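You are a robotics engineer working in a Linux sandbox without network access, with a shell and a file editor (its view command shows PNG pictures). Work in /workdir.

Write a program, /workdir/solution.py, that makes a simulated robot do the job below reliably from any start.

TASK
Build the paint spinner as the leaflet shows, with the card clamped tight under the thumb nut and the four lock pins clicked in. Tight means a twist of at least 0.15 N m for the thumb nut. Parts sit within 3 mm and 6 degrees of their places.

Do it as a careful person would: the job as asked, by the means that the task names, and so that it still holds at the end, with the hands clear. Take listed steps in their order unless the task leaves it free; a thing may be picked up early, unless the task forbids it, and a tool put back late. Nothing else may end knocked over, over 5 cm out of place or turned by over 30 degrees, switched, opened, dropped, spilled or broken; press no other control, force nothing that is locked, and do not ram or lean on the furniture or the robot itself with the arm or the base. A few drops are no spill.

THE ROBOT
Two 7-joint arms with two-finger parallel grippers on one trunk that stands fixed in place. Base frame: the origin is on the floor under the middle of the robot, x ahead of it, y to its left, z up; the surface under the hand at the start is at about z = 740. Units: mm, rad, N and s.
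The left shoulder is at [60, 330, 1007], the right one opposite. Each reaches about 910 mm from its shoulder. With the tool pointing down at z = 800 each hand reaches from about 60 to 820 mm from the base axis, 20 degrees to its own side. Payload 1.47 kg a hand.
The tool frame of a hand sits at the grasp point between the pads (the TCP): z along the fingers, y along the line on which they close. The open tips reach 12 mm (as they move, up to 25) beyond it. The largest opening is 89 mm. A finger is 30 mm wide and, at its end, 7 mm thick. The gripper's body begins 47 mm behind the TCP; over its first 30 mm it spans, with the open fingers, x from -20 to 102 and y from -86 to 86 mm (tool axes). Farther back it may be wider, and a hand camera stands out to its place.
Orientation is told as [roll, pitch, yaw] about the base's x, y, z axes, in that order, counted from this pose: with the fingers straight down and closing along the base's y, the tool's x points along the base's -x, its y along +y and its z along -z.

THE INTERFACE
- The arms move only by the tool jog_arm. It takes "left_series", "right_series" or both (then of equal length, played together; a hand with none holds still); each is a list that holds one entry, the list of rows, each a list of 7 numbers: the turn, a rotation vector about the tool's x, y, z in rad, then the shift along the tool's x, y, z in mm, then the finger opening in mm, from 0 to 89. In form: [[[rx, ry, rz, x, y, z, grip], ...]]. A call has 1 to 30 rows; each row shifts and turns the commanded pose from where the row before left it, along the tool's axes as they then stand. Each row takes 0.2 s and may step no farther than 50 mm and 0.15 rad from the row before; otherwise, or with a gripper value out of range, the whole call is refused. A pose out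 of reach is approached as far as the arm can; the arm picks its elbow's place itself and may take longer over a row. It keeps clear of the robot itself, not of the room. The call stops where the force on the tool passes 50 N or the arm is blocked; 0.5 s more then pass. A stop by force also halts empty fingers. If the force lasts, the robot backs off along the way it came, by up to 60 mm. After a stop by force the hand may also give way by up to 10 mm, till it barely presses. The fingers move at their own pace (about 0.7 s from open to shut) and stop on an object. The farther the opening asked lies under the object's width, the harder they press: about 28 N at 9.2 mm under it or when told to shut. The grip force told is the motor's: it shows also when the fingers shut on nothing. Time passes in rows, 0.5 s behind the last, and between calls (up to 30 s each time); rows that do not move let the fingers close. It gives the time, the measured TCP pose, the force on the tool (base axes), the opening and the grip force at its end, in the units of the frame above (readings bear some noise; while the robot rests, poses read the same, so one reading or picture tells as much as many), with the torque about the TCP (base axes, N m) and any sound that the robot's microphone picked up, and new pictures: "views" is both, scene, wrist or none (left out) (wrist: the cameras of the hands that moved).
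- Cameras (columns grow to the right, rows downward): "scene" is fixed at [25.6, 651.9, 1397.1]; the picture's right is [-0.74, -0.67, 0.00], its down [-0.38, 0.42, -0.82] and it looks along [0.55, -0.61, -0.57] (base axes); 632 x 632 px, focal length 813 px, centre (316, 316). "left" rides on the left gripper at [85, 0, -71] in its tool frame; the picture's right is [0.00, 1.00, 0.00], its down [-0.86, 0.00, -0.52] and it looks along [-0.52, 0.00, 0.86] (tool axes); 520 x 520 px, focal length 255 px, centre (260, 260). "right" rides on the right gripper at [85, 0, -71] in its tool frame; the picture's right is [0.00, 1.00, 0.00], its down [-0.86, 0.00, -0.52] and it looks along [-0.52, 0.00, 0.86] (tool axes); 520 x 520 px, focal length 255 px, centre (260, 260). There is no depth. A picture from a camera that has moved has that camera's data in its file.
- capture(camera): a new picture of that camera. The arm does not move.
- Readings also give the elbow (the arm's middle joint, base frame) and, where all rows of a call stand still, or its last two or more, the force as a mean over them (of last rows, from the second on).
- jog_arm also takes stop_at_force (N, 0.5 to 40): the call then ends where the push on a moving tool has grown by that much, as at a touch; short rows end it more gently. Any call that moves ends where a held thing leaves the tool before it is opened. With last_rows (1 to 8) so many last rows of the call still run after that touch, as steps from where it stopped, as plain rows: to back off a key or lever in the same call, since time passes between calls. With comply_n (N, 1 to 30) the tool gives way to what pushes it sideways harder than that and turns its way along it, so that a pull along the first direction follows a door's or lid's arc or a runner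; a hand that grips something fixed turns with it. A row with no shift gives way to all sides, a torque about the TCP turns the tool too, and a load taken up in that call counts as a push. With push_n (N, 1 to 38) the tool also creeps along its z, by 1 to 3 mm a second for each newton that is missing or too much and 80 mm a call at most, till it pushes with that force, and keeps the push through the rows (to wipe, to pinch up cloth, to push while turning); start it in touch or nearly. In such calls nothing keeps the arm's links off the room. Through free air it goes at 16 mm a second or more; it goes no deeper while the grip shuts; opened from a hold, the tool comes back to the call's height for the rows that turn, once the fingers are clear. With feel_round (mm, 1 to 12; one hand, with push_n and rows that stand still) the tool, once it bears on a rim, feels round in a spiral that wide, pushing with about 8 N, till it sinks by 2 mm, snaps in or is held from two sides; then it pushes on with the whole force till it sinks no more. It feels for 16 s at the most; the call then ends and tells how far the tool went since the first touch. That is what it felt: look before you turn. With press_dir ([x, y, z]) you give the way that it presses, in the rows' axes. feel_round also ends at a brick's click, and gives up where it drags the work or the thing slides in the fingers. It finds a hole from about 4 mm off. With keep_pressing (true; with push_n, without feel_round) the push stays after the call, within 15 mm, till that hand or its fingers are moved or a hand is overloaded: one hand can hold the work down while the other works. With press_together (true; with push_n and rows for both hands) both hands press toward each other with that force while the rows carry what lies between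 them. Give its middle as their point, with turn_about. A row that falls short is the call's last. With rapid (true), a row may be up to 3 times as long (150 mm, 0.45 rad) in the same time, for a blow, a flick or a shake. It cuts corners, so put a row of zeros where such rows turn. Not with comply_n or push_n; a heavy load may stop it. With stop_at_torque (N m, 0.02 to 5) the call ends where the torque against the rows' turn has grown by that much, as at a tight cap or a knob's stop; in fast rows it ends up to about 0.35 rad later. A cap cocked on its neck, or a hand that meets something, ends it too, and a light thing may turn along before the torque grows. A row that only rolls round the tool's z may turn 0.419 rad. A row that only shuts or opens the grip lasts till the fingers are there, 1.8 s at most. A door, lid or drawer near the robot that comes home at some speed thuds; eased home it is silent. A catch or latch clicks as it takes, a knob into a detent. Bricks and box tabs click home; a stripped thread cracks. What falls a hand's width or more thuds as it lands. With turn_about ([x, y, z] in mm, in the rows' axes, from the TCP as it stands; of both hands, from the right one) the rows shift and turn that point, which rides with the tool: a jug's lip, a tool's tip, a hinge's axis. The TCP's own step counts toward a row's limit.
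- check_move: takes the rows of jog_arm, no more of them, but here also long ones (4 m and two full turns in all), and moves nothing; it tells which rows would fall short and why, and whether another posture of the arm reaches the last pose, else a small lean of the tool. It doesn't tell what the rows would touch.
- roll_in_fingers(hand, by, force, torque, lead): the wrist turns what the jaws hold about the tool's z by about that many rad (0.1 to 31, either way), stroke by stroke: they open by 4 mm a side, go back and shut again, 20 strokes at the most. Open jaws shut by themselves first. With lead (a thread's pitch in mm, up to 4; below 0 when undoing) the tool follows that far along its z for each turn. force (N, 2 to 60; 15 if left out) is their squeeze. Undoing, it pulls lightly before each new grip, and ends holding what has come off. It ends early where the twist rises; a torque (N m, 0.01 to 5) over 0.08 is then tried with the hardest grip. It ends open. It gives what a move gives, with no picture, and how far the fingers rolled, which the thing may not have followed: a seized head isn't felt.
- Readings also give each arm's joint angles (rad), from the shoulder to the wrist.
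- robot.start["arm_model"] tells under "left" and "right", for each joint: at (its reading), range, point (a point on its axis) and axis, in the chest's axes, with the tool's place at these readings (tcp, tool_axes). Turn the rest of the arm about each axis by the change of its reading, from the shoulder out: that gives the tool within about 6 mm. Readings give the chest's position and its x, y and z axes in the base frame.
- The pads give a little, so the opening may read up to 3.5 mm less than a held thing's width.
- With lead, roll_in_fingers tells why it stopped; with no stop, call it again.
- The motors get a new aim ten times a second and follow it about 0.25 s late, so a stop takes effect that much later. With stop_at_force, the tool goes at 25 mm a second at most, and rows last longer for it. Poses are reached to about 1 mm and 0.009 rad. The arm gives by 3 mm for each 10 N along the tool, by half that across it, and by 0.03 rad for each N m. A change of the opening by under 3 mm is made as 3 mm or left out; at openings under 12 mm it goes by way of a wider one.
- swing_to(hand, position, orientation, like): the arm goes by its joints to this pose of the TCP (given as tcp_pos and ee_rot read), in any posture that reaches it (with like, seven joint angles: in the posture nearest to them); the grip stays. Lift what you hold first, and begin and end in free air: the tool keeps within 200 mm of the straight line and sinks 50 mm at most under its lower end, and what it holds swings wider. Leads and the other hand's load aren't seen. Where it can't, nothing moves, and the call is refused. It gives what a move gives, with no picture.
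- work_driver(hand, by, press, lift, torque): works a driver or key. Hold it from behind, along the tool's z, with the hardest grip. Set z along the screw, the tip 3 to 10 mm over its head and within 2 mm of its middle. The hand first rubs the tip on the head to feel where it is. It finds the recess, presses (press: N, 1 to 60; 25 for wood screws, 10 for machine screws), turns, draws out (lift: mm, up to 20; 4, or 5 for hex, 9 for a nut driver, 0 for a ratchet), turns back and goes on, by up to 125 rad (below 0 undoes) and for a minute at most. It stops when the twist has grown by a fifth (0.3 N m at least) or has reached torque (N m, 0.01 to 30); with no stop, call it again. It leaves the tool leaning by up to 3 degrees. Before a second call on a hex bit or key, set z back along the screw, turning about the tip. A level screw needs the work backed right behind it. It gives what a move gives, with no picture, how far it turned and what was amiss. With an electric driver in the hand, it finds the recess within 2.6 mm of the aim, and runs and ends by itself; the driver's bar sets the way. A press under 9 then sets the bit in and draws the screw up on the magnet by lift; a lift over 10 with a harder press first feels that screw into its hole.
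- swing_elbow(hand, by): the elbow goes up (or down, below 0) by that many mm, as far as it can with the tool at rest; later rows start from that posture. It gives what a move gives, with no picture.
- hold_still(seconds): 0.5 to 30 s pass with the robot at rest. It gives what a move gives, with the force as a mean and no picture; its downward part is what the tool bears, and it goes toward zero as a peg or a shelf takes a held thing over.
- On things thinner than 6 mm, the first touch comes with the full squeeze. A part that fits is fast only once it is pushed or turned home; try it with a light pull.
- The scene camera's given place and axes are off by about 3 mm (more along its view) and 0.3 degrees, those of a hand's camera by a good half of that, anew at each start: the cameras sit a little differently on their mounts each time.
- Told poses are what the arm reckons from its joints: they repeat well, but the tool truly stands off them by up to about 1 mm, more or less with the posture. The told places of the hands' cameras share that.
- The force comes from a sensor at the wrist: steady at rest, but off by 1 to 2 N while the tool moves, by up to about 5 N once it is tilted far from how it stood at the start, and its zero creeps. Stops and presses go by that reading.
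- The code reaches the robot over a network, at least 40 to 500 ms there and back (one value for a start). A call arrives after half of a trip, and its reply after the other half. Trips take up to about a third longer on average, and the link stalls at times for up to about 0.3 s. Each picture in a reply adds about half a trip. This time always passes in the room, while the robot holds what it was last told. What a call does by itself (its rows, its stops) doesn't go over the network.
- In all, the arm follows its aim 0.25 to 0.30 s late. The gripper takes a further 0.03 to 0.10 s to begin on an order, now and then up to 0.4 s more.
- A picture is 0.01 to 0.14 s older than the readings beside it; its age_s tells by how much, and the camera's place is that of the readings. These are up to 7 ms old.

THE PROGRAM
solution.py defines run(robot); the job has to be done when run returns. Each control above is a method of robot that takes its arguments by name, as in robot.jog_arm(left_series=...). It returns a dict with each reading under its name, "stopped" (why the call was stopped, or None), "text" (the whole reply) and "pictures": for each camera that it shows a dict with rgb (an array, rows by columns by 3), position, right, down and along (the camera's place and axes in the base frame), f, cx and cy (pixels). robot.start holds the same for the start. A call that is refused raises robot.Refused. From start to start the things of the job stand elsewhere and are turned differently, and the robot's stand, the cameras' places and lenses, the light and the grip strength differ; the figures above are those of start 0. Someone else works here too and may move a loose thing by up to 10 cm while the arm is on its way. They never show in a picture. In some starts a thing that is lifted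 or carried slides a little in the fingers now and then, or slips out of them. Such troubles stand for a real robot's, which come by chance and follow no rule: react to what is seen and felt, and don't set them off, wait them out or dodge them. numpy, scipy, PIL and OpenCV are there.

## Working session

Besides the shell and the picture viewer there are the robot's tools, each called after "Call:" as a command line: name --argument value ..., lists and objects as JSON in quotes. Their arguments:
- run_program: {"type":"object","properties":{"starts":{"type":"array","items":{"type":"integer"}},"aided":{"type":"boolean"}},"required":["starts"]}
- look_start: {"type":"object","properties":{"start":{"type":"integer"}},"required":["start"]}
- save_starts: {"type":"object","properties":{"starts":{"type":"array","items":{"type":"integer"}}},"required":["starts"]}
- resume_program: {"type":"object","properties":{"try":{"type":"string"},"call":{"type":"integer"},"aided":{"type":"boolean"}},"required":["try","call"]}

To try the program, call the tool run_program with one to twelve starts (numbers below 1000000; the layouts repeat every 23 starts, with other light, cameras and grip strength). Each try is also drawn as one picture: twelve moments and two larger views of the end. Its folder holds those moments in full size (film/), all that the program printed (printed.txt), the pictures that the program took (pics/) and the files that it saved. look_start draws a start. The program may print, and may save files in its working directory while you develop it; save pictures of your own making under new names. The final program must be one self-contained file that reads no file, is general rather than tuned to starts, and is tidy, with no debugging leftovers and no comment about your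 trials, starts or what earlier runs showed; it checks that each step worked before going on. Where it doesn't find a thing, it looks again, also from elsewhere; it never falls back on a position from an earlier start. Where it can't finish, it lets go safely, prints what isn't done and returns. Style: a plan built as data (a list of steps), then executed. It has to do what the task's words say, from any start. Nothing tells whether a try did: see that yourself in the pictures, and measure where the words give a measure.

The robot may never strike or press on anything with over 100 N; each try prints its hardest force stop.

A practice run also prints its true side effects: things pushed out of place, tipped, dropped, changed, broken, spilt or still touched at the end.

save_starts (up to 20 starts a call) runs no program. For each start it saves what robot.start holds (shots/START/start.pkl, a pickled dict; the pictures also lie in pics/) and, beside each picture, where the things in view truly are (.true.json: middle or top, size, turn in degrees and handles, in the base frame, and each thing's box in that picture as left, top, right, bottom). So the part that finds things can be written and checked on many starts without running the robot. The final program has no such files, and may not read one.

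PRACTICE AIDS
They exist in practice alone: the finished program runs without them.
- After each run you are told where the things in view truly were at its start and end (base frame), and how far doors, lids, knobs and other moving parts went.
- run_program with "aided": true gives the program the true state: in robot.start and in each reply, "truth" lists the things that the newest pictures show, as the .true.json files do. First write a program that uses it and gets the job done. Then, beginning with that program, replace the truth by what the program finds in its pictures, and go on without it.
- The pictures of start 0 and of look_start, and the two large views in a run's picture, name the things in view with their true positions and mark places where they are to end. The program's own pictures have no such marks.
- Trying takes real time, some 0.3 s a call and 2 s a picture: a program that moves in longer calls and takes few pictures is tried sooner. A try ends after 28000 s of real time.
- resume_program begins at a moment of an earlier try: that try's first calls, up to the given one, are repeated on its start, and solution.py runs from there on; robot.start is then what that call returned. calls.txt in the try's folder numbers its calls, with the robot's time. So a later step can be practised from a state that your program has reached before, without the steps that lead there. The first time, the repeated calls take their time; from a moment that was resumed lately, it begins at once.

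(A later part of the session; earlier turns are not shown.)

```bash
cd /workdir; cat dev/p6_handling.py
```

```text
# ---------------------------------------------------------------- choosing where a hand works

# opening and width of the grip, height of the fingertips on the part, its height on the
# spinner, and how far above that it first meets the part below
Part = namedtuple("Part", "opening width tips seat entry")
PARTS = {
    "base": Part(50, 36.0, 25.0, 0.0, 0.0),
    "tub": Part(22, 4.6, 13.0, 22.0, 12.0),
    "bearing": Part(34, 23.6, 2.0, 34.0, 22.0),
    "platter": Part(24, 11.6, 19.0, 44.0, 12.0),
    "card": Part(20, 0.0, 0.0, 60.8, 17.0),
    "nut": Part(43, 31.8, 3.0, 73.0, 5.0),
    "collar": Part(22, 4.6, 21.0, 47.0, 5.5),
    "pin": Part(18, 4.8, -4.6, 56.5, PIN_SHANK),
    "standing pin": Part(16, 4.8, PIN_HEAD + 1.5, 0.0, 0.0),
    "bearing on edge": Part(38, 23.6, 3.0, 0.0, 0.0),
    "nut on edge": Part(43, 31.4, 6.0, 0.0, 0.0),
}
RINGS = ("tub", "collar")
EASY_STRETCH, FULL_STRETCH = 0.97, 0.99
CRAMPED = {16: 0.0, 10: 3.0, 6: 10.0, 3: 30.0}
COMPASS = np.arange(24) * rad(15)


def strain(stretch):
    return 250 * max(0.0, stretch - 0.9, 4 * stretch - 3.81)


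class Stance:
    """A pose in which a hand might work; it gets there from p + way_in."""

    def __init__(self, hand, p, rot, opening, cost=0.0, way_in=None, width=0.0, goal=None):
        self.hand, self.p, self.rot, self.opening = hand, p, rot, opening
        self.cost, self.width, self.goal = cost, width, goal
        self.way_in = 30 * UP if way_in is None else way_in

    def points(self):
        points = gripper_points(round(self.opening)) @ self.rot.T + self.p
        return np.vstack([points, points + self.way_in]) if self.way_in[2] < 20 else points

    def effort(self, limit):
        """Grows with the arm's stretch and twist; None if the pose is out of reach."""
        hand = self.hand
        stretch = max(hand.chain.stretch(p, self.rot) for p in (self.p, self.p + self.way_in))
        if stretch > limit or hand.chain.is_folded(self.p + self.way_in, self.rot):
            return None
        ahead = unit(level_part(self.p - hand.chain.shoulder))
        return (self.cost + strain(stretch) - 2.5 * self.rot[:, 0] @ ahead -
                0.02 * hand.outward * self.p[1] - 10 * hand.is_at(self.p + self.way_in, self.rot, 12))

    def suits_joints(self):
        joints, miss = self.hand.chain.posture(self.p, self.rot)
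        return miss < 2 and abs(joints[5]) > WRIST_BEND and abs(joints[6]) < 2.97


def ranked(stances, relief, penalty=lambda stance: 0.0, stretch=FULL_STRETCH):
    """The stances that are in reach and touch nothing, best first."""
    rated = []
    for stance in stances:
        effort = stance.effort(stretch)
        room = effort is not None and relief.room(stance.points())
        if room:
            rated.append((effort + CRAMPED[room] + penalty(stance), stance))
    rated.sort(key=lambda pair: pair[0])
    return (stance for _, stance in rated if stance.suits_joints())


def choose(stances, relief, **options):
    return next(ranked(stances, relief, **options), None)


def pinch(hand, thing, point, camera_side, lean, part, cost=0.0):
    """A grasp from above on a point of a thing, leaning about the line on which the jaws close."""
    rot = tool_axes(camera_side, lean)
    covered = thing.shape.top - part.tips if thing.kind in RINGS else 5.5
    ahead = min(30 * math.cos(lean), covered / max(math.tan(lean), 1e-3))
    corner = point + part.tips * UP - heading(camera_side) * (ahead - covered * math.tan(lean)) / 2
    p = corner - rot @ vec(-15, 0, tip_reach(np.clip(19, part.width, part.opening)))
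    rot = thing.rot @ rot
    way_in = -rot[:, 2] * (thing.shape.whole.top - part.tips + 20) / math.cos(lean)
    return Stance(hand, thing.p + thing.rot @ p, rot, part.opening, cost + 35 * lean, way_in, part.width)


def shank_grasps(hands, pin):
    """The grasps that leave a lying pin's head free for the other hand."""
    return [pinch(hand, pin, vec(16.5, 0, 0), side, 0.0, PARTS["pin"], cost)
            for hand in hands for side, cost in ((math.pi, 0), (0.0, 10))]


def grasps(hands, thing, leans=(0, 14, 28, 42)):
    """All the ways to take a thing from above."""
    part = PARTS[thing.kind]
    if thing.kind in RINGS:
        holds = [(64.5 * heading(a + off), a + off + side * QUARTER, part, 10 * abs(off))
                 for a in COMPASS[::6] for off in (0, -0.3, 0.3) for side in (1, -1)]
    elif thing.kind == "pin":
        across, along = part._replace(opening=23, width=13), part._replace(opening=31, width=21)
        holds = ([(vec(-5.5, 0, 0), side, across, 0) for side in (0, math.pi)] +
                 [(vec(-0.6, y, 0), side, along, 10 + 8 * abs(y))
                  for side in (QUARTER, -QUARTER) for y in (0, 4, -4)])
    else:
        sides = COMPASS[::6] if thing.kind == "base" else COMPASS[::12] if thing.shape.period else COMPASS
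        holds = [(np.zeros(3), side, part, 0) for side in sides]
    ways = [(0, rad(lean)) for lean in leans]
    if thing.shape.radius < 20 and 0 in leans:
        ways += [(9, 0.0), (-9, 0.0)]
    return [pinch(hand, thing, point + off * heading(side), side, lean, grip, cost + abs(off))
            for hand in hands for point, side, grip, cost in holds for off, lean in ways]


upright_grasps = functools.partial(grasps, leans=(0,))
steep_grasps = functools.partial(grasps, leans=(42,))


def placings(hand, kind, p, yaw=0.0, cost=0.0, step=rad(30), lift=30.0):
    """The stances that put a hand's load level at p, in each turn that looks the same."""
    goals = [Thing(kind, p, spin(yaw + a)) for a in np.arange(0, 6.28, step)]
    return [Stance(hand, *hand.pose_for(goal), hand.load_width + 10, cost, lift * UP, goal=goal)
            for goal in goals]


def distance_to(thing, p):
    """How far a point on the table is from a thing's outline."""
    hull = cv2.convexHull(thing.whole().corners()[:, :2].astype(np.float32))
    return -cv2.pointPolygonTest(hull, (float(p[0]), float(p[1])), True)


# ---------------------------------------------------------------- handling things

# x, y to the hand's own side, z and lean in degrees of the poses that overlook the table
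OUTLOOKS = ((470, 260, 1020, 12), (660, 220, 1020, 28))
CLOSER_OUTLOOKS = ((440, 380, 930, 10), (620, 380, 930, 20), (700, 200, 950, 35),
                   (560, 90, 930, 10), (420, 130, 930, 0))
ROUTES = ((30, False), (55, False), (80, False), (110, False), (80, True), (110, True),
          (150, False), (150, True), (210, True))
FEELING_ROUND = ((0, 0), (1, 0), (-1, 0), (0, 1), (0, -1), (2, 0), (-2, 0),
                 (1, 1), (-1, -1), (1, -1), (-1, 1), (3, 0), (-3, 0))


def outlook(hand, x, y, z, lean):
    return vec(x, y * hand.outward, z), tool_axes(0.0, rad(lean))


class Worker:
    """Finds, takes, carries and puts down things."""

    def __init__(self, robot):
        self.rig = Rig(robot)
        self.hands = self.rig.hands
        self.bench = Bench(self.hands)
        self.keep_free = []
        self.in_the_works = []

    def way(self, hand, p, rot):
        """Poses that take a hand up, over everything on the table, and down to a pose."""
        body = gripper_points(round(hand.opening if hand.load else hand.grip))
        if hand.load:
            body = np.vstack([body, hand.load.whole().corners()])
        relief = self.bench.relief(including=body @ hand.aim_rot.T + hand.aim)
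        for margin, (height, round_about) in itertools.product((10, 3), ROUTES):
            start, end = (vec(*at[:2], max(at[2], TABLE + height - (body @ axes[2]).min()))
                          for at, axes in ((hand.aim, hand.aim_rot), (p, rot)))
            detour = [(vec(min(at[0], 580), *at[1:]), axes)
                      for at, axes in ((start, hand.aim_rot), (end, rot)) if round_about]
            poses = hand.route([(start, hand.aim_rot)] * 3 + detour + [(end, rot)])
            across = [(at, axes) for at, axes in poses if at[2] > min(start[2], end[2]) - 0.1
                      and (at[2] > start[2] - 0.1 or length((at - start)[:2]) > 0.1)]
            if all(relief.room(body @ axes.T + at - 12 * UP) >= margin for at, axes in across):
                return poses + poses_between((end, rot), (p, rot), 25.0)
        raise Trouble(f"the {hand.side} hand has no free way")

    def travel(self, hand, p, rot):
        """Takes a hand to a pose; it turns by its joints where rows would wind the arm up."""
        if hand.rot[:, 2] @ rot[:, 2] < math.cos(rad(50)):
            with contextlib.suppress(Refusal):
                self.swing_over(hand, p, rot)
        hand.follow(self.way(hand, p, rot))
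        if angle_between(hand.rot, rot) > 0.15:
            self.swing_over(hand, p, rot)
            hand.follow(self.way(hand, p, rot))

    def swing_over(self, hand, p, rot):
        """Lifts a hand well clear and swings it to above a pose."""
        start, end = (vec(min(at[0], 580), at[1], max(at[2], TABLE + 210)) for at in (hand.aim, p))
        hand.follow(self.way(hand, start, hand.aim_rot))
        hand.swing(end, rot)

    def park(self, hand):
        """Takes a hand out of the other's way, and untwists its arm."""
        pose = outlook(hand, 500, 420, 960, 0)
        if not hand.is_at(*pose, within=20):
            self.travel(hand, *pose)
        if hand.twisted:
            hand.swing(*pose)

    def overlook(self, hand, outlooks):
        views = []
        for place in outlooks:
            self.travel(hand, *outlook(hand, *place))
            views.append(hand.look())
        return views

    def find(self, kind):
        """A loose thing of a kind; looks again, from more and more places, if none is known."""
        for outlooks in (OUTLOOKS, CLOSER_OUTLOOKS):
            for hand in self.hands:
                if not self.bench.of(kind):
                    self.park(hand.other)
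                    self.bench.review(self.overlook(hand, outlooks))
            if self.bench.of(kind):
                return self.bench.of(kind)[0]
            if self.upset():
                raise Trouble(f"the {kind} does not lie flat")
            if outlooks is OUTLOOKS and self.bench.of("platter") and kind in ("bearing", "pin"):
                self.set_aside(self.bench.of("platter")[0])
        raise Trouble(f"the {kind} is not to be seen")

    def upset(self):
        """The things that don't lie as they should, as far as a hand can get at them."""
        return [thing for thing in self.bench.things if thing.kind in UPSET.values()
                and choose(steep_grasps(self.hands, thing), self.bench.relief(self.bench.fixed()))]

    def look_over(self, hand, p):
        """Brings what is known of the things round a place up to date."""
        self.travel(hand, vec(min(p[0] - 20, 660), p[1], TABLE + 210), tool_axes(0.0, rad(20)))
        self.bench.review([hand.look()])

    def sight(self, hand, thing):
        """Measures a thing and its neighbours from close by; looks round if it isn't as it was."""
        view = hand.look()
        there = self.bench.measure(view, thing)
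        if self.bench.lies_otherwise(view, thing):
            raise Trouble(f"the {thing.kind} does not lie as it seemed")
        if not there:
            self.bench.things.remove(thing)
            self.look_over(hand, thing.p)
            raise Trouble(f"the {thing.kind} is not where it was")
        self.bench.measure_around(view, thing)

    def inspect(self, hand, thing):
        """Sights a thing from right above."""
        self.park(hand.other)
        hand.grip = 0.0
        self.travel(hand, thing.p + vec(-55, 0, 100), tool_axes(0.0))
        self.sight(hand, thing)

    def make_way(self, stances, but=()):
        """The best of the stances, after setting aside what has to go for it."""
        stance = choose(stances, self.bench.relief(self.bench.all(but)))
        if stance:
            return stance
        loose = [thing for thing in self.bench.things
                 if thing.kind in MOVABLE and thing not in (*but, *self.in_the_works)]
        reliefs = {thing: self.bench.relief([thing]) for thing in loose}

        def blockers(stance):
            points = stance.points()
            return [thing for thing in loose if reliefs[thing].room(points) < 6]

        stance = choose(stances, self.bench.relief(self.bench.all([*but, *loose])),
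                        penalty=lambda stance: 40 * len(blockers(stance)))
        if not stance:
            raise Trouble("no hand can get at it")
        points = stance.points()
        lane = Thing("lane", np.zeros(3), shape=Shape("dark", [points[points[:, 2] < TABLE + 70]]))
        for thing in blockers(stance):
            self.set_aside(thing, keep_free=[lane])
        return stance

    def take(self, thing, ways=grasps, hands=None):
        """Picks a thing up; gives the hand that holds it."""
        self.in_the_works.append(thing)
        hand = None
        for _ in range(6):
            stance = self.make_way(ways(hands or self.hands, thing), but=[thing])
            above = stance.p + stance.way_in
            if stance.hand is hand and hand.is_at(above, stance.rot, within=8):
                break
            hand = stance.hand
            self.park(hand.other)
            hand.grip = stance.opening
            self.travel(hand, above, stance.rot)
            self.sight(hand, thing)
        else:
            raise Trouble(f"the {thing.kind} looks different each time")
        self.in_the_works.remove(thing)
        hand.grip = stance.opening
        hand.settle(above, stance.rot, within=1.0)
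        if hand.move(stance.p, pace=5.0, stop_at_force=5.0):
            hand.move(above, pace=15.0)
            raise Trouble(f"the fingers met something at the {thing.kind}")
        hand.settle(stance.p, stance.rot, within=0.8)
        if abs(hand.set_grip(0) - stance.width) > 2.5:
            hand.set_grip(stance.opening)
            hand.move(above, pace=15.0)
            raise Trouble(f"the fingers missed the {thing.kind}")
        self.bench.handled.add(thing.kind)
        centring = hand.rot[:, 1] * (hand.rot[:, 1] @ (hand.p - stance.p))
        self.note_load(hand, thing.at(thing.p + centring))
        self.bench.things.remove(thing)
        hand.shift(22 * UP, pace=8.0)
        self.feel_load(hand)
        return hand

    def take_for(self, thing, ways, takers):
        """Picks a thing up in one of these ways, first moving it to where that can be done."""
        if not choose(ways(takers, thing), self.bench.relief(self.bench.fixed())):
            thing = self.set_aside(thing, ways=ways, takers=takers)
        return self.take(thing, ways, takers)

    @staticmethod
    def feel_load(hand):
        if hand.has_lost_load:
            raise Trouble(f"the {hand.load.kind} slipped out of the fingers")

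    @staticmethod
    def note_load(hand, thing):
        """Measures how a thing sits in the fingers that have just shut on it."""
        view = hand.look()
        seen = fit([view], thing, (2, 0.6, 0, 0, 0, 0), (5, 3, 2, 2), hand.rot)
        if thing.kind in RINGS:
            askew = fit([view], thing, (4, 4, 4, 0.05, 0.05, 0.08), (12, 8, 5, 3, 2, 2))
            seen = askew if askew.quality > seen.quality + 0.15 else seen
        hand.hold(seen if seen.quality > (0.3 if thing.kind in RINGS else 0.6) else thing)
        hand.load_width, hand.load.quality = hand.opening, seen.quality

    def check_load(self, hand, view):
        """Corrects from a view how far the load has slid down in the fingers, or turned in them."""
        self.feel_load(hand)
        load, clear = hand.held(), hand.load.quality
        side = hand.rot[:, 1]
        across = unit(np.cross(side, UP))
        frame = np.c_[across, side, np.cross(across, side)]
        seen = max((fit([view], load.at(load.p - slid * frame[:, 2]), (0.05, 0.2, 3, 0, 0, 0),
                        (5, 3, 2, 2), frame) for slid in (0, 3, 6, 9)),
                   key=lambda found: found.quality - 0.01 * length(found.p - load.p))
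        if seen.quality < 0.6 * clear:
            seen = fit([view], load, (6, 0.6, 6, 0.01, 0.2, 0.05), (20, 12, 6, 3, 2, 2), frame)
        if load.kind in RINGS:
            askew = fit([view], seen, (3, 1, 2, 0.01, 0.03, 0.05), (8, 5, 3, 2, 2), frame)
            seen = askew if askew.quality > seen.quality + 0.05 else seen
        moved = (seen.p - load.p) @ frame
        if seen.quality > max(0.3, 0.6 * clear) and (moved[2] < -1.5 or length(moved[:2]) > 1.0):
            hand.hold(seen)
            hand.load.quality = clear

    @staticmethod
    def let_go(hand, way_out=None, pace=10.0):
        """Opens the fingers and draws them back; gives the thing as it was left."""
        thing = hand.held()
        hand.set_grip(max(hand.opening + 10, 13))
        hand.load = None
        hand.shift(-40 * hand.rot[:, 2] if way_out is None else way_out, pace=pace)
        return thing

    def set_down(self, hand, stance):
        """Puts the load on the table."""
        if not stance:
            raise Trouble(f"there is no room for the {hand.load.kind}")
        self.travel(hand, stance.p + stance.way_in, stance.rot)
        view = hand.look()
        self.check_load(hand, view)
        self.bench.review([view])
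        if not self.bench.relief().room(stance.goal.whole().corners() + 2 * UP):
            raise Trouble(f"something lies where the {hand.load.kind} was to go")
        p, rot = hand.pose_for(stance.goal)
        hand.settle(p + 22 * UP, rot, within=0.8)
        if not hand.shift(-16 * UP, pace=3.0, stop_at_force=3.0):
            hand.shift(-14 * UP, pace=1.5, stop_at_force=3.0)
        self.feel_load(hand)
        if hand.p[2] > p[2] + 4:
            hand.shift(stance.way_in)
            raise Trouble(f"the {hand.load.kind} met something above the table")
        thing = stance.goal.at(vec(*self.let_go(hand).p[:2], stance.goal.p[2]))
        self.bench.things.append(thing)
        return thing

    def places_for(self, hand, radius, keep_free, takers):
        """The handiest free places for a hand's load, each after its cost."""
        thing, places = hand.held(), []
        for xy, room in self.bench.free_spots(radius, [*self.keep_free, *keep_free]):
            p = vec(*xy, level_of(thing.kind))
            stretch = min(taker.chain.stretch(p + 70 * UP, FINGERS_DOWN) for taker in takers)
            beyond = max(0.0, stretch - 0.92, hand.chain.stretch(p + 50 * UP, hand.rot) - 1.03)
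            if stretch > 0.45:
                places.append((max(0.0, 65 - room) + 0.06 * thing.distance(p) + 2000 * beyond, p))
        return sorted(places, key=lambda place: place[0])[:60]

    def put_aside(self, hand, keep_free=(), ways=grasps, takers=None):
        """Puts the load on a free place where one of the takers gets at it in one of the ways."""
        takers, relief = takers or self.hands, self.bench.relief()
        stances = [stance
                   for cost, p in self.places_for(hand, hand.load.shape.whole.radius, keep_free, takers)
                   for stance in placings(hand, hand.load.kind, p, cost=cost, step=rad(45))]
        return self.set_down(hand, next((stance for stance in ranked(stances, relief)
                                         if choose(ways(takers, stance.goal), relief)), None))

    def lay_down(self, hand):
        """Lets a load down on a free place with the hand tipped back, so that it ends up lying."""
        body = np.vstack([gripper_points(round(hand.opening)), hand.load.whole().corners()])
        places, stances = self.places_for(hand, hand.load.shape.radius + 20, (), [hand]), []
        for rot in (tool_axes(side, rad(-22)) for side in COMPASS[::3]):
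            offset = (8 - (body @ rot[2]).min()) * UP - level_part(rot @ hand.load.p)
            stances += [Stance(hand, vec(*p[:2], TABLE) + offset, rot, 20, cost) for cost, p in places]
        stance = choose(stances, self.bench.relief())
        if not stance:
            raise Trouble(f"there is no room for the {hand.load.kind}")
        self.park(hand.other)
        self.travel(hand, stance.p, stance.rot)
        hand.shift(-6 * UP, pace=1.5, stop_at_force=2.0)
        self.look_over(hand, self.let_go(hand).p)

    def set_aside(self, thing, keep_free=(), **next_use):
        return self.put_aside(self.take(thing), [thing.at(thing.p), *keep_free], **next_use)

    def lower_in(self, hand, goal, entry, engaged=3.0, force=3.0):
        """Lowers the load toward its goal, feeling round for the way in.

        It is in when it has sunk by engaged below the entry.
        """
        for along, across in FEELING_ROUND:
            p, rot = hand.pose_for(goal)
            ahead = unit(level_part(rot[:, 0]))
            hand.settle(p + along * ahead + across * np.cross(UP, ahead) + (entry + 2.5) * UP, rot)
            if not hand.shift(-8 * UP, pace=0.5, stop_at_force=force, comply_n=1.0):
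                hand.shift(-(entry - 2) * UP, pace=1.0, stop_at_force=force, comply_n=1.0)
            self.feel_load(hand)
            if hand.held().p[2] > goal.p[2] + entry - engaged and goal.kind != "card":
                self.check_load(hand, hand.look())
            if hand.held().p[2] < goal.p[2] + entry - engaged:
                return
            hand.shift(4 * UP, pace=2.0)
        raise Trouble(f"the {goal.kind} does not go in")
```

```bash
cd /workdir; sed -n 1,300p dev/p7_build.py
```

```text
# ---------------------------------------------------------------- building the spinner

SITE_RADIUS = 105.0
THREAD_LEAD, NUT_DOWN = 1.75, 62.2
STROKE = 5.4
LOOSE, TIGHT_ENOUGH, TIGHT = 0.07, 0.175, 0.2
OFF_WALL = 8.0
HARDEST_PUSH = 44.0
HAND_OVER = vec(490, 0, 915)
LUGS = {"far left": rad(45), "far right": rad(-45), "near left": rad(135), "near right": rad(-135)}
PIN_PROBES = [np.zeros(3), *(1.8 * heading(rad(angle)) for angle in (90, 0, -90, 180))]
OPPOSITE = dict(zip(LUGS, reversed(LUGS)))


def card_grasps(hands, card):
    """Flat grasps with one finger under the card's edge where it stands out from its rest."""
    part, dip, stances = PARTS["card"], rad(34), []
    for hand, toward, sign in itertools.product(hands, COMPASS, (1, -1)):
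        rot, way = flat_axes(toward, dip, sign), heading(toward)
        edge = card.p - 51.5 * way - UP
        p = (edge + rot[:, 2] * (15.5 - tip_reach(part.opening)) +
             (math.sin(dip) * way + math.cos(dip) * UP) * part.opening / 2)
        stances.append(Stance(hand, p, rot, part.opening, 15 * hand.outward * way[1], -22 * way))
    return stances


def brake_stances(hands, card):
    """Flat poses in which a shut fingertip bears on the card near its edge."""
    dip, stances = rad(16), []
    for hand, toward, sign in itertools.product(hands, COMPASS, (1, -1)):
        rot, way = flat_axes(toward, dip, sign), heading(toward)
        p = (card.p + 1.2 * UP - 44.5 * way - rot[:, 2] * tip_reach(0) +
             (math.sin(dip) * way + math.cos(dip) * UP) * 6.5)
        if hand.outward * way[1] < -0.5:
            stances.append(Stance(hand, p, rot, 0, 15 * hand.outward * way[1], 12 * UP - 30 * way))
    return stances


class Builder(Worker):
    """The steps of the job."""

    def __init__(self, robot):
        super().__init__(robot)
        self.site = None

    def seat_of(self, kind, turned=0.0):
        """A part where it belongs on the spinner."""
        tub = self.bench.part("tub") or self.bench.part("base")
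        middle = tub if kind == "collar" else self.bench.part("base")
        return Thing(kind, vec(*middle.p[:2], TABLE + PARTS[kind].seat), spin(tub.yaw + turned))

    def watch_spinner(self, hand):
        """Looks at the spinner, and at the load if there is one."""
        other = hand.other
        view = hand.look().behind([gripper_at(other.p, other.rot, other.opening)], grow=4)
        if hand.load:
            self.check_load(hand, view)
        if not self.bench.follow_spinner(view):
            raise Trouble("the spinner is not to be seen")
        return view

    def confirm(self, view, goal):
        """Checks that a view shows a part at its goal, and counts it to the spinner."""
        seen = fit([view], goal, (3, 3, 2, 0.03, 0.03, 0.05), (8, 5, 3, 2, 2))
        if seen.quality < 0.35:
            raise Trouble(f"the {goal.kind} is not to be seen on the spinner")
        sideways, upward = seen.distance(goal.p), abs(seen.p[2] - goal.p[2])
        if (sideways > 3 or upward > max(4, 0.35 * PARTS[goal.kind].entry) or seen.tilt > rad(4)
                or goal.kind == "collar" and abs(wrap(seen.yaw - goal.yaw)) > rad(1.8)):
            self.bench.things.append(seen)
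            raise Trouble(f"the {goal.kind} does not sit right")
        level = fit([view], goal.at(vec(*seen.p[:2], goal.p[2])), reaches=(3, 2, 2))
        self.bench.built.append(level)

    # ---- getting ready

    def survey(self):
        for hand in self.hands:
            hand.move(*outlook(hand, *OUTLOOKS[0]))
        views = []
        for hand in self.hands:
            hand.align_camera([outlook(hand, 640, y, 1020, 28) for y in (340, 260)])
            for place in OUTLOOKS[::-1]:
                hand.move(*outlook(hand, *place))
                views.append(hand.look())
        self.bench.low, self.bench.high = table_extent(views)
        leaflet = find_leaflet(views, self.bench.on_table)
        if leaflet is None:
            raise Trouble("the leaflet is not to be seen")
        self.bench.things = [leaflet]
        self.bench.review(views)
        for kind in ("pin holder", "card", "base"):
            self.find(kind)

    def site_cost(self, p):
        """How awkward it is to build at a place; None if the spinner can't stand there."""
        stretch = max(hand.chain.stretch(p + vec(lug, lug * hand.outward, 100), FINGERS_DOWN)
                      for hand in self.hands for lug in (0, 63))
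        edge = p[0] - self.bench.low[0]
        if stretch > FULL_STRETCH or edge < 66:
            return None
        cost = strain(stretch) + 0.1 * abs(p[1]) + 0.6 * max(0.0, 100 - edge)
        for thing in self.bench.things:
            gap = distance_to(thing, p)
            if thing.kind in MOVABLE:
                cost += 20 * (gap < SITE_RADIUS and thing.kind != "base")
            elif thing.kind in ("card", "leaflet"):
                lugs_gap = min(distance_to(thing, p + HOLE_RADIUS * heading(a)) for a in LUGS.values())
                if gap < 78 or lugs_gap < 20:
                    return None
                cost += max(0.0, 100 - gap)
            elif gap < 64:
                return None
            else:
                cost += 0.5 * max(0.0, 72 - gap)
        return cost

    def best_site(self):
        """The place for the spinner that both hands reach and that needs least clearing."""
        places = [vec(x, y, TABLE) for x in range(440, 700, 5) for y in range(-260, 261, 10)]
        sites = [(cost, p) for p in places if (cost := self.site_cost(p)) is not None]
        if not sites:
            raise Trouble("there is no room to build")
        return min(sites, key=lambda site: site[0])[1]

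    def choose_site(self):
        """Settles on a site after a closer look at what stands round it."""
        site = self.best_site()
        hand = self.hands[int(site[1] < 0)]
        self.park(hand.other)
        self.travel(hand, site + vec(-110, 0, 150), tool_axes(0.0))
        self.bench.measure_around(hand.look(), Thing("base", site))
        self.site = self.best_site()

    def is_in_the_way(self, thing, site, margin):
        """Whether a thing lies on the site, or where the spinner will keep the hands from it."""
        gap, height = distance_to(thing, site), min(90.0, PARTS[thing.kind].seat + 35)
        if not margin < gap < 260:
            return gap <= margin
        spinner = Thing("spinner", site, shape=Shape("dark", [prism(circle(margin - 18), 0, height)]))
        fixed, stances = self.bench.fixed(), grasps(self.hands, thing)
        return (not choose(stances, self.bench.relief([spinner, *fixed]), stretch=EASY_STRETCH)
                and choose(stances, self.bench.relief(fixed)) is not None)

    def clear_site(self, but):
        base = self.bench.part("base")
        site, margin = (base.p, SITE_RADIUS - 12) if base else (self.site, SITE_RADIUS)
        self.keep_free = [Thing("site", site, shape=Shape("dark", [prism(circle(135), 0, 90)]))]
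        for thing in sorted(self.bench.things, key=lambda thing: -thing.shape.whole.top):
            if (thing.kind in MOVABLE and thing.kind != but and thing in self.bench.things
                    and self.is_in_the_way(thing, site, margin)):
                self.set_aside(thing)

    # ---- the parts, bottom up

    def place_base(self):
        self.clear_site(but="base")
        hand = self.take(self.find("base"))
        stances = placings(hand, "base", self.site, step=QUARTER)
        base = self.set_down(hand, choose(stances, self.bench.relief()))
        self.sight(hand, base)
        if base.distance(self.site) > 8:
            raise Trouble("the base is not on its place")
        self.bench.things.remove(base)
        self.bench.built.append(base)

    def seat(self, kind):
        """Puts a part that is held from above on the spinner."""
        if kind == "tub":
            self.clear_site(but="tub")
        hand = self.take_for(self.find(kind), grasps if kind in RINGS else upright_grasps, self.hands)
        part, goal = PARTS[kind], self.seat_of(kind)
        stance = choose(placings(hand, kind, goal.p, goal.yaw, step=goal.shape.period or rad(15), lift=60),
                        self.bench.relief(self.bench.things))
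        if not stance:
            raise Trouble(f"the {hand.side} hand can't bring the {kind} to the spinner")
        turned = stance.goal.yaw - goal.yaw
        aside = 2 * level_part(stance.goal.p - stance.p) if goal.shape.period else np.zeros(3)
        self.travel(hand, stance.p + aside + (part.entry + 45) * UP, stance.rot)
        self.watch_spinner(hand)
        p, rot = hand.pose_for(self.seat_of(kind, turned))
        self.travel(hand, p + (part.entry + 45) * UP, rot)
        hand.move(p + (part.entry + 8) * UP, pace=15.0)
        self.check_load(hand, hand.look())
        self.lower_in(hand, self.seat_of(kind, turned), part.entry, min(3.5, part.entry / 2))
        self.let_go(hand, 45 * UP)
        view = hand.look() if goal.shape.period else self.watch_spinner(hand)
        self.confirm(view, self.seat_of(kind, turned))

    def take_card(self, hand):
        card = self.find("card")
        self.inspect(hand, card)
        stance = self.make_way(card_grasps([hand], card), but=[card, *self.bench.of("card rest")])
        hand.grip = stance.opening
        self.travel(hand, stance.p + stance.way_in + 12 * UP, stance.rot)
        hand.move(stance.p + stance.way_in, pace=4.0, stop_at_force=4.0)
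        hand.settle(stance.p + stance.way_in, stance.rot)
        seen = fit([hand.look()], card, (30, 30, 2, 0, 0, 0), (12, 6, 3, 2))
        if seen.quality < 0.3 or seen.distance(card.p) > 10:
            raise Trouble("the card is not where it was")
        hand.move(stance.p, pace=3.0, stop_at_force=3.0)
        hand.set_grip(0)
        start, rot = hand.aim, hand.aim_rot
        level = unit(np.cross(rot[:, 2], UP))
        hand.play([(start + 28 * t * UP, turn(level * rad(16) * t) @ rot) for t in np.linspace(0.1, 1, 10)])
        hand.shift(50 * UP)
        hand.move(hand.aim + 12 * UP + 25 * level_part(rot[:, 2]), turn(level * rad(8)) @ hand.aim_rot)
        hand.load, hand.load_width = card_in_fingers(rot), 0.0
        self.bench.things.remove(card)

    def place_card(self):
        """One hand threads the card on the stud while the other's camera guides it."""
        hand = next((hand for hand in self.hands if hand.load), None)
        if hand is None:
            card = self.find("card")
            hand = self.make_way(card_grasps(self.hands, card), but=[card, *self.bench.of("card rest")]).hand
            self.take_card(hand)
        viewer, goal = hand.other, self.seat_of("card")
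        stances = []
        for toward, sign in itertools.product(COMPASS, (1, -1)):
            rot = flat_axes(toward, rad(10), sign)
            if rot[2] @ hand.load.rot[:, 2] > 0 and hand.outward * math.sin(toward) < -0.5:
                stances.append(Stance(hand, goal.p - rot @ hand.load.p, rot, 13,
                                      15 * hand.outward * math.sin(toward), 40 * UP))
        stance = self.make_way(stances, but=self.bench.built)
        way = unit(level_part(stance.rot[:, 2]))
        rot = tool_axes(azimuth_of(-way), rad(25))
        self.park(viewer)
        self.travel(hand, stance.p - 110 * way + 45 * UP, stance.rot)
        viewer.grip = 0.0
        self.travel(viewer, vec(*goal.p[:2], TABLE + 240) + 45 * way - rot @ viewer.mount, rot)
        view = self.watch_spinner(viewer)
        platter = fit([view.behind([hand.held()])], self.bench.part("platter"))
        goal.p[:2] = platter.p[:2]
        hand.move(goal.p - stance.rot @ hand.load.p + 45 * UP)
        for _ in range(2):
            hand.settle(goal.p - stance.rot @ hand.load.p + 26 * UP, stance.rot)
            view = viewer.look().behind([gripper_at(hand.p, hand.rot, 0)], grow=5)
            seen = fit([view], hand.held(), (6, 6, 3, 0.05, 0.05, 0.05), (16, 8, 4, 2, 2))
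            if seen.quality < 0.4:
                hand.load = None
                raise Trouble("the card is not in the fingers")
            hand.hold(seen)
        self.lower_in(hand, goal.at(goal.p + 6 * UP, stance.rot @ hand.load.rot), 13.0, 8.0, force=2.0)
        hand.shift(4 * UP, pace=2.0)
        self.let_go(hand, -30 * way, pace=2.5)
        hand.shift(-20 * way + 40 * UP)
        self.confirm(viewer.look(), goal)

    def watch_nut(self, hand):
        """Measures the nut on the stud, and gives it."""
        view, nut = self.watch_spinner(hand), self.bench.part("nut")
        height = fit([view], nut, (0.3, 0.3, 8, 0, 0, 0), (12, 6, 3, 2)).p[2]
        height = next((end for end in (TABLE + NUT_DOWN, TABLE + PARTS["nut"].seat)
                       if abs(end - height) < 3.5), height)
        seen = fit([view], nut.at(vec(*nut.p[:2], height)), reaches=(4, 2, 2))
        if seen.quality < 0.35:
            raise Trouble("the nut is not to be seen on the stud")
        nut.p = seen.p
        return nut

    def tighten_nut(self):
        """One hand keeps the platter from spinning while the other screws the nut down."""
        brake = self.make_way(brake_stances(self.hands, self.bench.part("card")), but=self.bench.built)
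        holder, turner = brake.hand, brake.hand.other
        self.park(turner)
        holder.grip, turner.grip = 0.0, 40.0
        self.travel(holder, brake.p + brake.way_in, brake.rot)
        self.travel(turner, self.bench.part("nut").p + 60 * UP, tool_axes(0.0))
        card = self.bench.part("card")
        brake.p = brake.p - card.p
        nut = self.watch_nut(turner)
        brake.p = brake.p + card.p
        holder.move(brake.p + brake.way_in)
        holder.move(brake.p + 5 * UP, pace=6.0, stop_at_force=4.0)
        twist = 0.0
        for push in (9.0, 11.0, 13.0, 15.0):
            if twist < LOOSE:
                self.run_down(turner, brake, nut)
            if twist < TIGHT:
                twist = max(twist, self.pull_tight(turner, brake, nut, push))
        holder.shift(brake.way_in)
        turner.shift(45 * UP)
        if self.watch_nut(turner).p[2] > TABLE + NUT_DOWN or twist < TIGHT_ENOUGH:
            raise Trouble("the nut is not tight")

    @staticmethod
    def grip_nut(turner, brake):
        """Takes hold of the nut, then sets the brake lightly on the card."""
        if abs(turner.set_grip(0) - PARTS["nut"].width) > 2.5:
            raise Trouble("the fingers missed the nut")
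        brake.hand.shift(-10 * UP, pace=1.0, stop_at_force=2.0)

    def run_down(self, turner, brake, nut):
        """Turns the nut stroke by stroke till it bears on the card."""
        sense = np.sign(turner.chain.axes[6] @ turner.chain.tool[:, 2])
        turner.roll(-sense * turner.joints[6] - STROKE / 2)
        home = turner.aim_rot
```

```bash
cd /workdir; sed -n 300,600p dev/p7_build.py; cat dev/x_drop.py; cat dev/off.py
```

```text
        home = turner.aim_rot
        for _ in range(16):
            turner.settle(nut.p + (3 + tip_reach(32)) * UP, home, within=0.5)
            self.grip_nut(turner, brake)
            brake.hand.shift(-2 * UP)
            sink = min(THREAD_LEAD * STROKE / (2 * math.pi), nut.p[2] - TABLE - NUT_DOWN)
            stopped = turner.roll(STROKE, sink, stop_at_torque=0.08)
            turned = rotvec_of(home.T @ turner.rot)[2] % (2 * math.pi) if stopped else STROKE
            nut.p[2] -= sink * turned / STROKE
            brake.hand.move(brake.p + 5 * UP)
            turner.set_grip(40)
            turner.roll(-turned)
            if stopped:
                return

    def pull_tight(self, turner, brake, nut, push):
        """Turns the nut on in small steps against a firm brake; gives the twist that it reached."""
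        sense = np.sign(turner.chain.axes[6] @ turner.chain.tool[:, 2])
        across = wrap(azimuth_of(turner.aim_rot[:, 1]) - azimuth_of(brake.rot[:, 2]) - 0.25, math.pi)
        turner.roll(wrap(across + sense * turner.joints[6], math.pi) - sense * turner.joints[6])
        middle = nut.p + (3 + tip_reach(32)) * UP
        turner.settle(middle, turner.aim_rot)
        turner.rest(1.0)
        slack = turner.read("wrist_torque")[2]
        self.grip_nut(turner, brake)
        turner.shift(-3 * UP)
        brake.hand.press(push)
        twists = [0.0]
        while len(twists) < (14 if max(twists) > LOOSE else 7) and min(twists[-2:]) < TIGHT:
            turner.roll(0.08 if twists[-1] < 0.11 else 0.05)
            turner.rest()
            twists.append(turner.read("wrist_torque")[2] - slack)
        brake.hand.shift(18 * UP)
        brake.hand.take_over()
        brake.hand.move(brake.p + 5 * UP)
        turner.settle(middle, turner.aim_rot)
        turner.set_grip(40)
        return max(map(min, twists, twists[1:]))

    # ---- the lock pins

    def hole(self, lug):
        """A lug's hole, and the tool axes with which fingers fit beside the collar's wall there."""
        collar = self.bench.part("collar")
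        azimuth = LUGS[lug] + wrap(collar.yaw, QUARTER)
        spared = np.clip(np.clip(azimuth, -2.05, 2.05) - azimuth, -0.3, 0.3)
        return (vec(*collar.p[:2], TABLE + PARTS["pin"].seat) + HOLE_RADIUS * heading(azimuth),
                tool_axes(azimuth + spared))

    def pin_in(self, lug):
        hole = self.hole(lug)[0]
        return next((thing for thing in self.bench.built
                     if thing.kind == "pin" and thing.distance(hole) < 10), None)

    def fetch_pin(self, hand):
        """Takes a pin by its shank, first bringing one into the hand's reach if need be."""
        self.find("pin")
        for ways, hands in ((shank_grasps, [hand]), (grasps, self.hands)):
            stances = {stance: pin for pin in self.bench.of("pin") for stance in ways(hands, pin)}
            stance = choose(stances, self.bench.relief(self.bench.fixed()))
            if stance:
                return self.take_for(stances[stance], shank_grasps, [hand])
        pin = self.find("pin")
        self.inspect(self.hands[int(pin.p[1] < 0)], pin)
        raise Trouble("no hand can get at a pin")

    def meeting_place(self, axes):
        """Where hands with these tool axes can meet: over a free patch of the table if there is one."""
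        pin, collar, relief = self.bench.loads()[0], self.bench.part("collar"), self.bench.relief()

        def cost(p, room):
            crosses = min(map(collar.distance, np.linspace(pin.p, p, 10))) < 85
            return max(0.0, 70 - room) + 0.15 * pin.distance(p) + 60 * crosses

        places = [(vec(x, y, HAND_OVER[2] - 50), room)
                  for (x, y), room in self.bench.free_spots(0.0, self.keep_free)
                  if abs(y) < 250 and 440 < x < 640]
        for p, _ in sorted(places, key=lambda place: cost(*place)):
            stances = [Stance(hand, p - 20 * rot[:, 2], rot, 26, way_in=vec(-70, 0, 0) - 35 * rot[:, 2])
                       for hand, rot in axes.items()]
            if all(choose([stance], relief, stretch=0.92) for stance in stances):
                return p
        return HAND_OVER

    def pass_pin(self, giver):
        """Hands a pin over, so that the other hand holds it by its head, shank ahead."""
        taker, outward = giver.other, giver.outward * QUARTER
        axes = {giver: tool_axes(np.sign(giver.load.rot[0, 0]) * outward, rad(45), -outward),
                taker: tool_axes(0.0, rad(45), outward)}
        self.travel(giver, self.meeting_place(axes) - axes[giver] @ giver.load.p, axes[giver])
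        self.check_load(giver, giver.look())
        pin = giver.held()

        def pose(back=0.0, aside=0.0):
            rot = turn_between(axes[taker][:, 2], pin.rot[:, 0]) @ axes[taker]
            return pin.p + rot @ vec(OFF_WALL - aside, 0, -2.3 - tip_reach(13) - back), rot

        taker.grip = 26.0
        self.travel(taker, *pose(35, 70))
        views = [taker.look()]
        taker.move(*pose(25))
        views.append(taker.look())
        pin = fit(views, pin, (4, 4, 4, 0.03, 0.03, 0.03), (12, 6, 3, 2, 2))
        if pin.quality < 0.35:
            raise Trouble("the pin is not to be seen in the other hand")
        taker.move(*pose(12), pace=8.0)
        if taker.move(*pose(), pace=3.0, stop_at_force=4.0):
            raise Trouble("the fingers met something at the pin")
        taker.settle(*pose())
        if abs(taker.set_grip(0) - 13) > 2.5:
            taker.set_grip(26)
            taker.move(*pose(35))
            raise Trouble("the fingers missed the pin's head")
        self.let_go(giver)
        self.note_load(taker, pin)
        self.park(giver)

    def touch_lug(self, hand, lug):
        """Sets shut fingertips on a lug, or on the pin in it, ready to push."""
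        hole, rot = self.hole(lug)
        offset = OFF_WALL * rot[:, 0] + tip_reach(0) * UP
        hand.grip = 22.0
        if not hand.is_at(hole + offset + 40 * UP, rot, within=15):
            self.travel(hand, hole + offset + 40 * UP, rot)
        view, pin = self.watch_spinner(hand), self.pin_in(lug)
        top = self.hole(lug)[0]
        if pin:
            seen = fit([view], pin, (1, 1, 2, 0.02, 0.02, 0), (8, 5, 3, 2, 2))
            if seen.quality < 0.3:
                self.bench.built.remove(pin)
                raise Trouble(f"the {lug} pin is not in its hole")
            top = vec(*top[:2], pin.p[2] + PIN_HEAD)
        hand.set_grip(0)
        hand.settle(top + offset + 3 * UP, rot)
        push = Push(hand)
        if not hand.shift(-8 * UP, pace=0.5, stop_at_force=1.5):
            raise Trouble(f"the fingers missed the {lug} lug")
        return push

    def bear_down(self, push, brace, force, lowest):
        """Pushes till a force, a height or a snap, the brace keeping the tub from tipping.

        Gives how far the hand sank under load.
        """
        loaded = []
        for _ in range(28):
            now = push.force[2]
            if now > 2.5:
                loaded.append(push.hand.p[2])
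            if now > force:
                break
            reply = self.rig.move_together({push.hand: push.aim_for(now + (4 if 1 < now < 38 else 2.5)),
                                            brace.hand: brace.aim_for(0.5 * now + 2.5)})
            if "snap" in reply["text"] or push.hand.p[2] < lowest:
                return PIN_SHANK
            if reply["stopped"]:
                break
        return loaded[0] - push.hand.p[2] if loaded else 0.0

    def ease_off(self, *pushes):
        self.rig.move_together({push.hand: (push.hand.p, push.rot) for push in pushes})

    def stand_pin(self, hand, lug):
        """Starts the pin that a hand holds in a lug's hole; gives the brace on the opposite lug."""
        def pose():
            hole, rot = self.hole(lug)
            axes = rot @ hand.load.rot
            return hand.pose_for(Thing("pin", hole, turn_between(axes[:, 0], -UP) @ axes))

        p, rot = pose()
        self.travel(hand, p + 55 * UP, rot)
        brace = self.touch_lug(hand.other, OPPOSITE[lug])
        self.watch_spinner(hand)
        hand.move(pose()[0] + 20 * UP, pace=12.0)
        view = self.watch_spinner(hand)
        p, rot = pose()
        aside = self.bench.mismatch(view, self.hole(lug)[0])
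        hand.settle(p + unit(aside) * min(0.6 * length(aside), 0.7) + (PIN_SHANK + 2) * UP, rot, within=0.5)
        push, lowest = Push(hand), p[2] + 2.5
        for spot in [push.spot, *(p + aside + rot @ offset for offset in PIN_PROBES)]:
            push.slide_to(spot)
            sunk = self.bear_down(push, brace, 15.5, lowest)
            if 1.6 < sunk < PIN_SHANK:
                sunk += self.bear_down(push, brace, 19.0, lowest)
            self.ease_off(push, brace)
            self.feel_load(hand)
            if sunk > 2.7 and hand.p[2] < p[2] + PIN_SHANK - 3.0:
                self.bench.built.append(self.let_go(hand, 30 * UP))
                return brace
        for each in self.hands:
            each.shift(40 * UP)
        raise Trouble("the pin does not go in")

    def lock(self, lug):
        """Puts a pin in a lug and presses it till it clicks."""
        hand, snaps = self.hands[SIDES.index(lug.split()[1])], self.rig.snaps
        if self.pin_in(lug):
            brace = self.touch_lug(hand.other, OPPOSITE[lug])
        else:
            if not hand.load:
                self.pass_pin(self.fetch_pin(hand.other))
            brace = self.stand_pin(hand, lug)
        push = self.touch_lug(hand, lug)
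        pin, home = self.pin_in(lug), self.hole(lug)[0][2]
        force = HARDEST_PUSH if self.rig.snaps == snaps else 8.0
        self.bear_down(push, brace, force, home + PIN_HEAD + tip_reach(0) - 1.5)
        self.ease_off(push, brace)
        pin.p[2] = max(home, hand.p[2] - tip_reach(0) - PIN_HEAD)
        for each in self.hands:
            each.shift(40 * UP)
        if pin.p[2] > home + 2.7:
            raise Trouble("the pin has not clicked in")

    # ---- after troubles, and at the end

    def recover(self):
        """Frees the hands after a step went wrong; what can't be put down as it lay stays in them."""
        self.in_the_works, fallen = [], []
        for hand in self.hands:
            hand.take_over()
            if hand.has_lost_load:
                fallen.append((hand, hand.held().p))
                hand.load = None
            if not hand.load and hand.opening > hand.grip + 2:
                hand.set_grip(min(hand.opening + 10, WIDE_OPEN))
        for hand, p in fallen:
            self.park(hand.other)
            self.look_over(hand, p)
        for hand in self.hands:
            if hand.load and hand.load.rot[2, 2] < -0.5:
                self.park(hand.other)
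                self.put_aside(hand)
            if hand.twisted and not hand.load and self.site is not None:
                self.park(hand)
        if not self.bench.loads():
            for thing in self.upset():
                self.lay_down(self.take(thing, steep_grasps))

    def give_up(self):
        """Puts down what the hands hold and takes them away, as far as that works."""
        with reported():
            self.recover()
        for hand in self.hands:
            if hand.load:
                with reported():
                    self.lay_down(hand)
        with reported():
            self.withdraw()

    def withdraw(self):
        for hand in self.hands:
            self.park(hand)
        for hand in self.hands:
            self.travel(hand, *outlook(hand, 430, 160, 1020, 0))


def card_in_fingers(rot):
    """The card in the tool frame after a flat grasp with these tool axes."""
    up = vec(0, np.sign(rot[2, 1]), 0)
    return Thing("card", vec(0, 0, 60) - 0.6 * up, turn_between(UP, up))


# ---------------------------------------------------------------- the plan

Step = namedtuple("Step", "name action arguments")
PLAN = [
    Step("look over the table", Builder.survey, ()),
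    Step("choose a place to build", Builder.choose_site, ()),
    Step("stand the base there", Builder.place_base, ()),
    Step("put the drip tub on the boss", Builder.seat, ("tub",)),
    Step("put the bearing on the spindle", Builder.seat, ("bearing",)),
    Step("put the platter on the bearing", Builder.seat, ("platter",)),
    Step("put the card on the stud", Builder.place_card, ()),
    Step("put the thumb nut on the stud", Builder.seat, ("nut",)),
    Step("tighten the thumb nut", Builder.tighten_nut, ()),
    Step("put the splash collar on the tub", Builder.seat, ("collar",)),
    *(Step(f"click a pin into the {lug} lug", Builder.lock, (lug,)) for lug in LUGS),
    Step("take the hands away", Builder.withdraw, ()),
]
ATTEMPTS = 8


def carry_out(builder, step):
    """Does a step, trying again after troubles; tells whether it worked."""
    for _ in range(ATTEMPTS):
        with reported(f"{step.name}: "):
            builder.recover()
            step.action(builder, *step.arguments)
            return True
    return False


def run(robot):
    builder = Builder(robot)
    for index, step in enumerate(PLAN):
        if not carry_out(builder, step):
            builder.give_up()
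            print("Not done:", "; ".join(step.name for step in PLAN[index:]))
            return
    print("The paint spinner is built.")

import random
_R=[None]; _TODO={'base':1,'tub':1,'bearing':1,'platter':1,'nut':1,'collar':1,'pin':0}
_follow=Hand.follow
def _follow2(h,poses):
    if _R[0] is None: _R[0]=random.Random(int(1000*_B[0].rig.reading['left_joint angles'][0]*7+SEED+h.mount[0]*1000))
    by=[f.name for f in traceback.extract_stack()]
    k=h.load.kind if h.load else None
    if k in _TODO and _TODO[k]>0 and len(poses)>5 and by[-3] in WHO and (k!='pin' or by[-3]==_WHO[0]):
        _TODO[k]-=1
        n=_R[0].randint(5,min(len(poses),19))
        rows=h.rows_for(poses[:n])
        for r in rows[-2:]: r[6]=h.opening+12
        h.jog(rows); h.take_over(); h.shift(25*UP); h.set_grip(0)
        raise Trouble('INDUCED %s row %d/%d at %s'%(k,n,len(poses),np.round(h.p)))
    return _follow(h,poses)
Hand.follow=_follow2
WHO=('seat','set_down','pass_pin','fake'); _WHO=[None]
_need=[None]
def fake(b,lug):
    hand=b.hands[SIDES.index(lug.split()[1])]
    if _need[0]!=lug:
        _need[0]=lug; _TODO['pin']=1; _WHO[0]='pass_pin' if lug in('far left','near right') else 'fake'
    if not hand.load:
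        b.pass_pin(b.fetch_pin(hand.other))
    hole,rot=b.hole(lug); axes=rot@hand.load.rot
    p,rot=hand.pose_for(Thing("pin",hole,turn_between(axes[:,0],-UP)@axes))
    b.travel(hand,p+55*UP,rot)
    b.lay_down(hand)
    if b.bench.lacking('pin'):
        b.recover()
    if b.bench.lacking('pin'):
        for h in b.hands:
            b.park(h.other); b.bench.review(b.overlook(h,OUTLOOKS))
        b.recover()
    print('pins lacking',b.bench.lacking('pin'))
PLAN[8]=Step('skip',lambda b:None,())
for i,lug in enumerate(LUGS): PLAN[10+i]=Step('fake '+lug,fake,(lug,))
SEED=0
"""offline builder from a saved state"""
import sys,pickle; sys.path.insert(0,'/workdir/dev')
from ds import *
ns=src('p1_motion','p2_hand','p3_shapes','p4_vision','p5_bench','p6_handling','p7_build'); globals().update(ns)
def _un(d):
    if d is None: return None
    t=Thing(d[0],d[1],d[2]); t.quality=d[3]; return t
def offline(run,step):
    S=pickle.load(open(f'/workdir/runs/{run}/log.pkl','rb'))['states'][step]
    class R: pass
    r=R(); r.start=dict(S['start'])
    for side,h in zip(SIDES,S['hands']):
        r.start[side+'_tcp_pos']=h['aim']; r.start[side+'_ee_rot']=Rotation.from_matrix(h['aim_rot']@FINGERS_DOWN).as_euler('xyz'); r.start[side+'_grip_width']=h['grip']
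    b=Builder(r)
    b.bench.things=[_un(t) for t in S['things']]; b.bench.built=[_un(t) for t in S['built']]; b.bench.low,b.bench.high,b.site=S['low'],S['high'],S['site']
    for h,d in zip(b.hands,S['hands']):
        h.__dict__.update(d); h.load=_un(d['load']); b.rig.reading[h.side+'_joint angles']=h.chain.posture(h.aim,h.aim_rot)[0]
    return b
```

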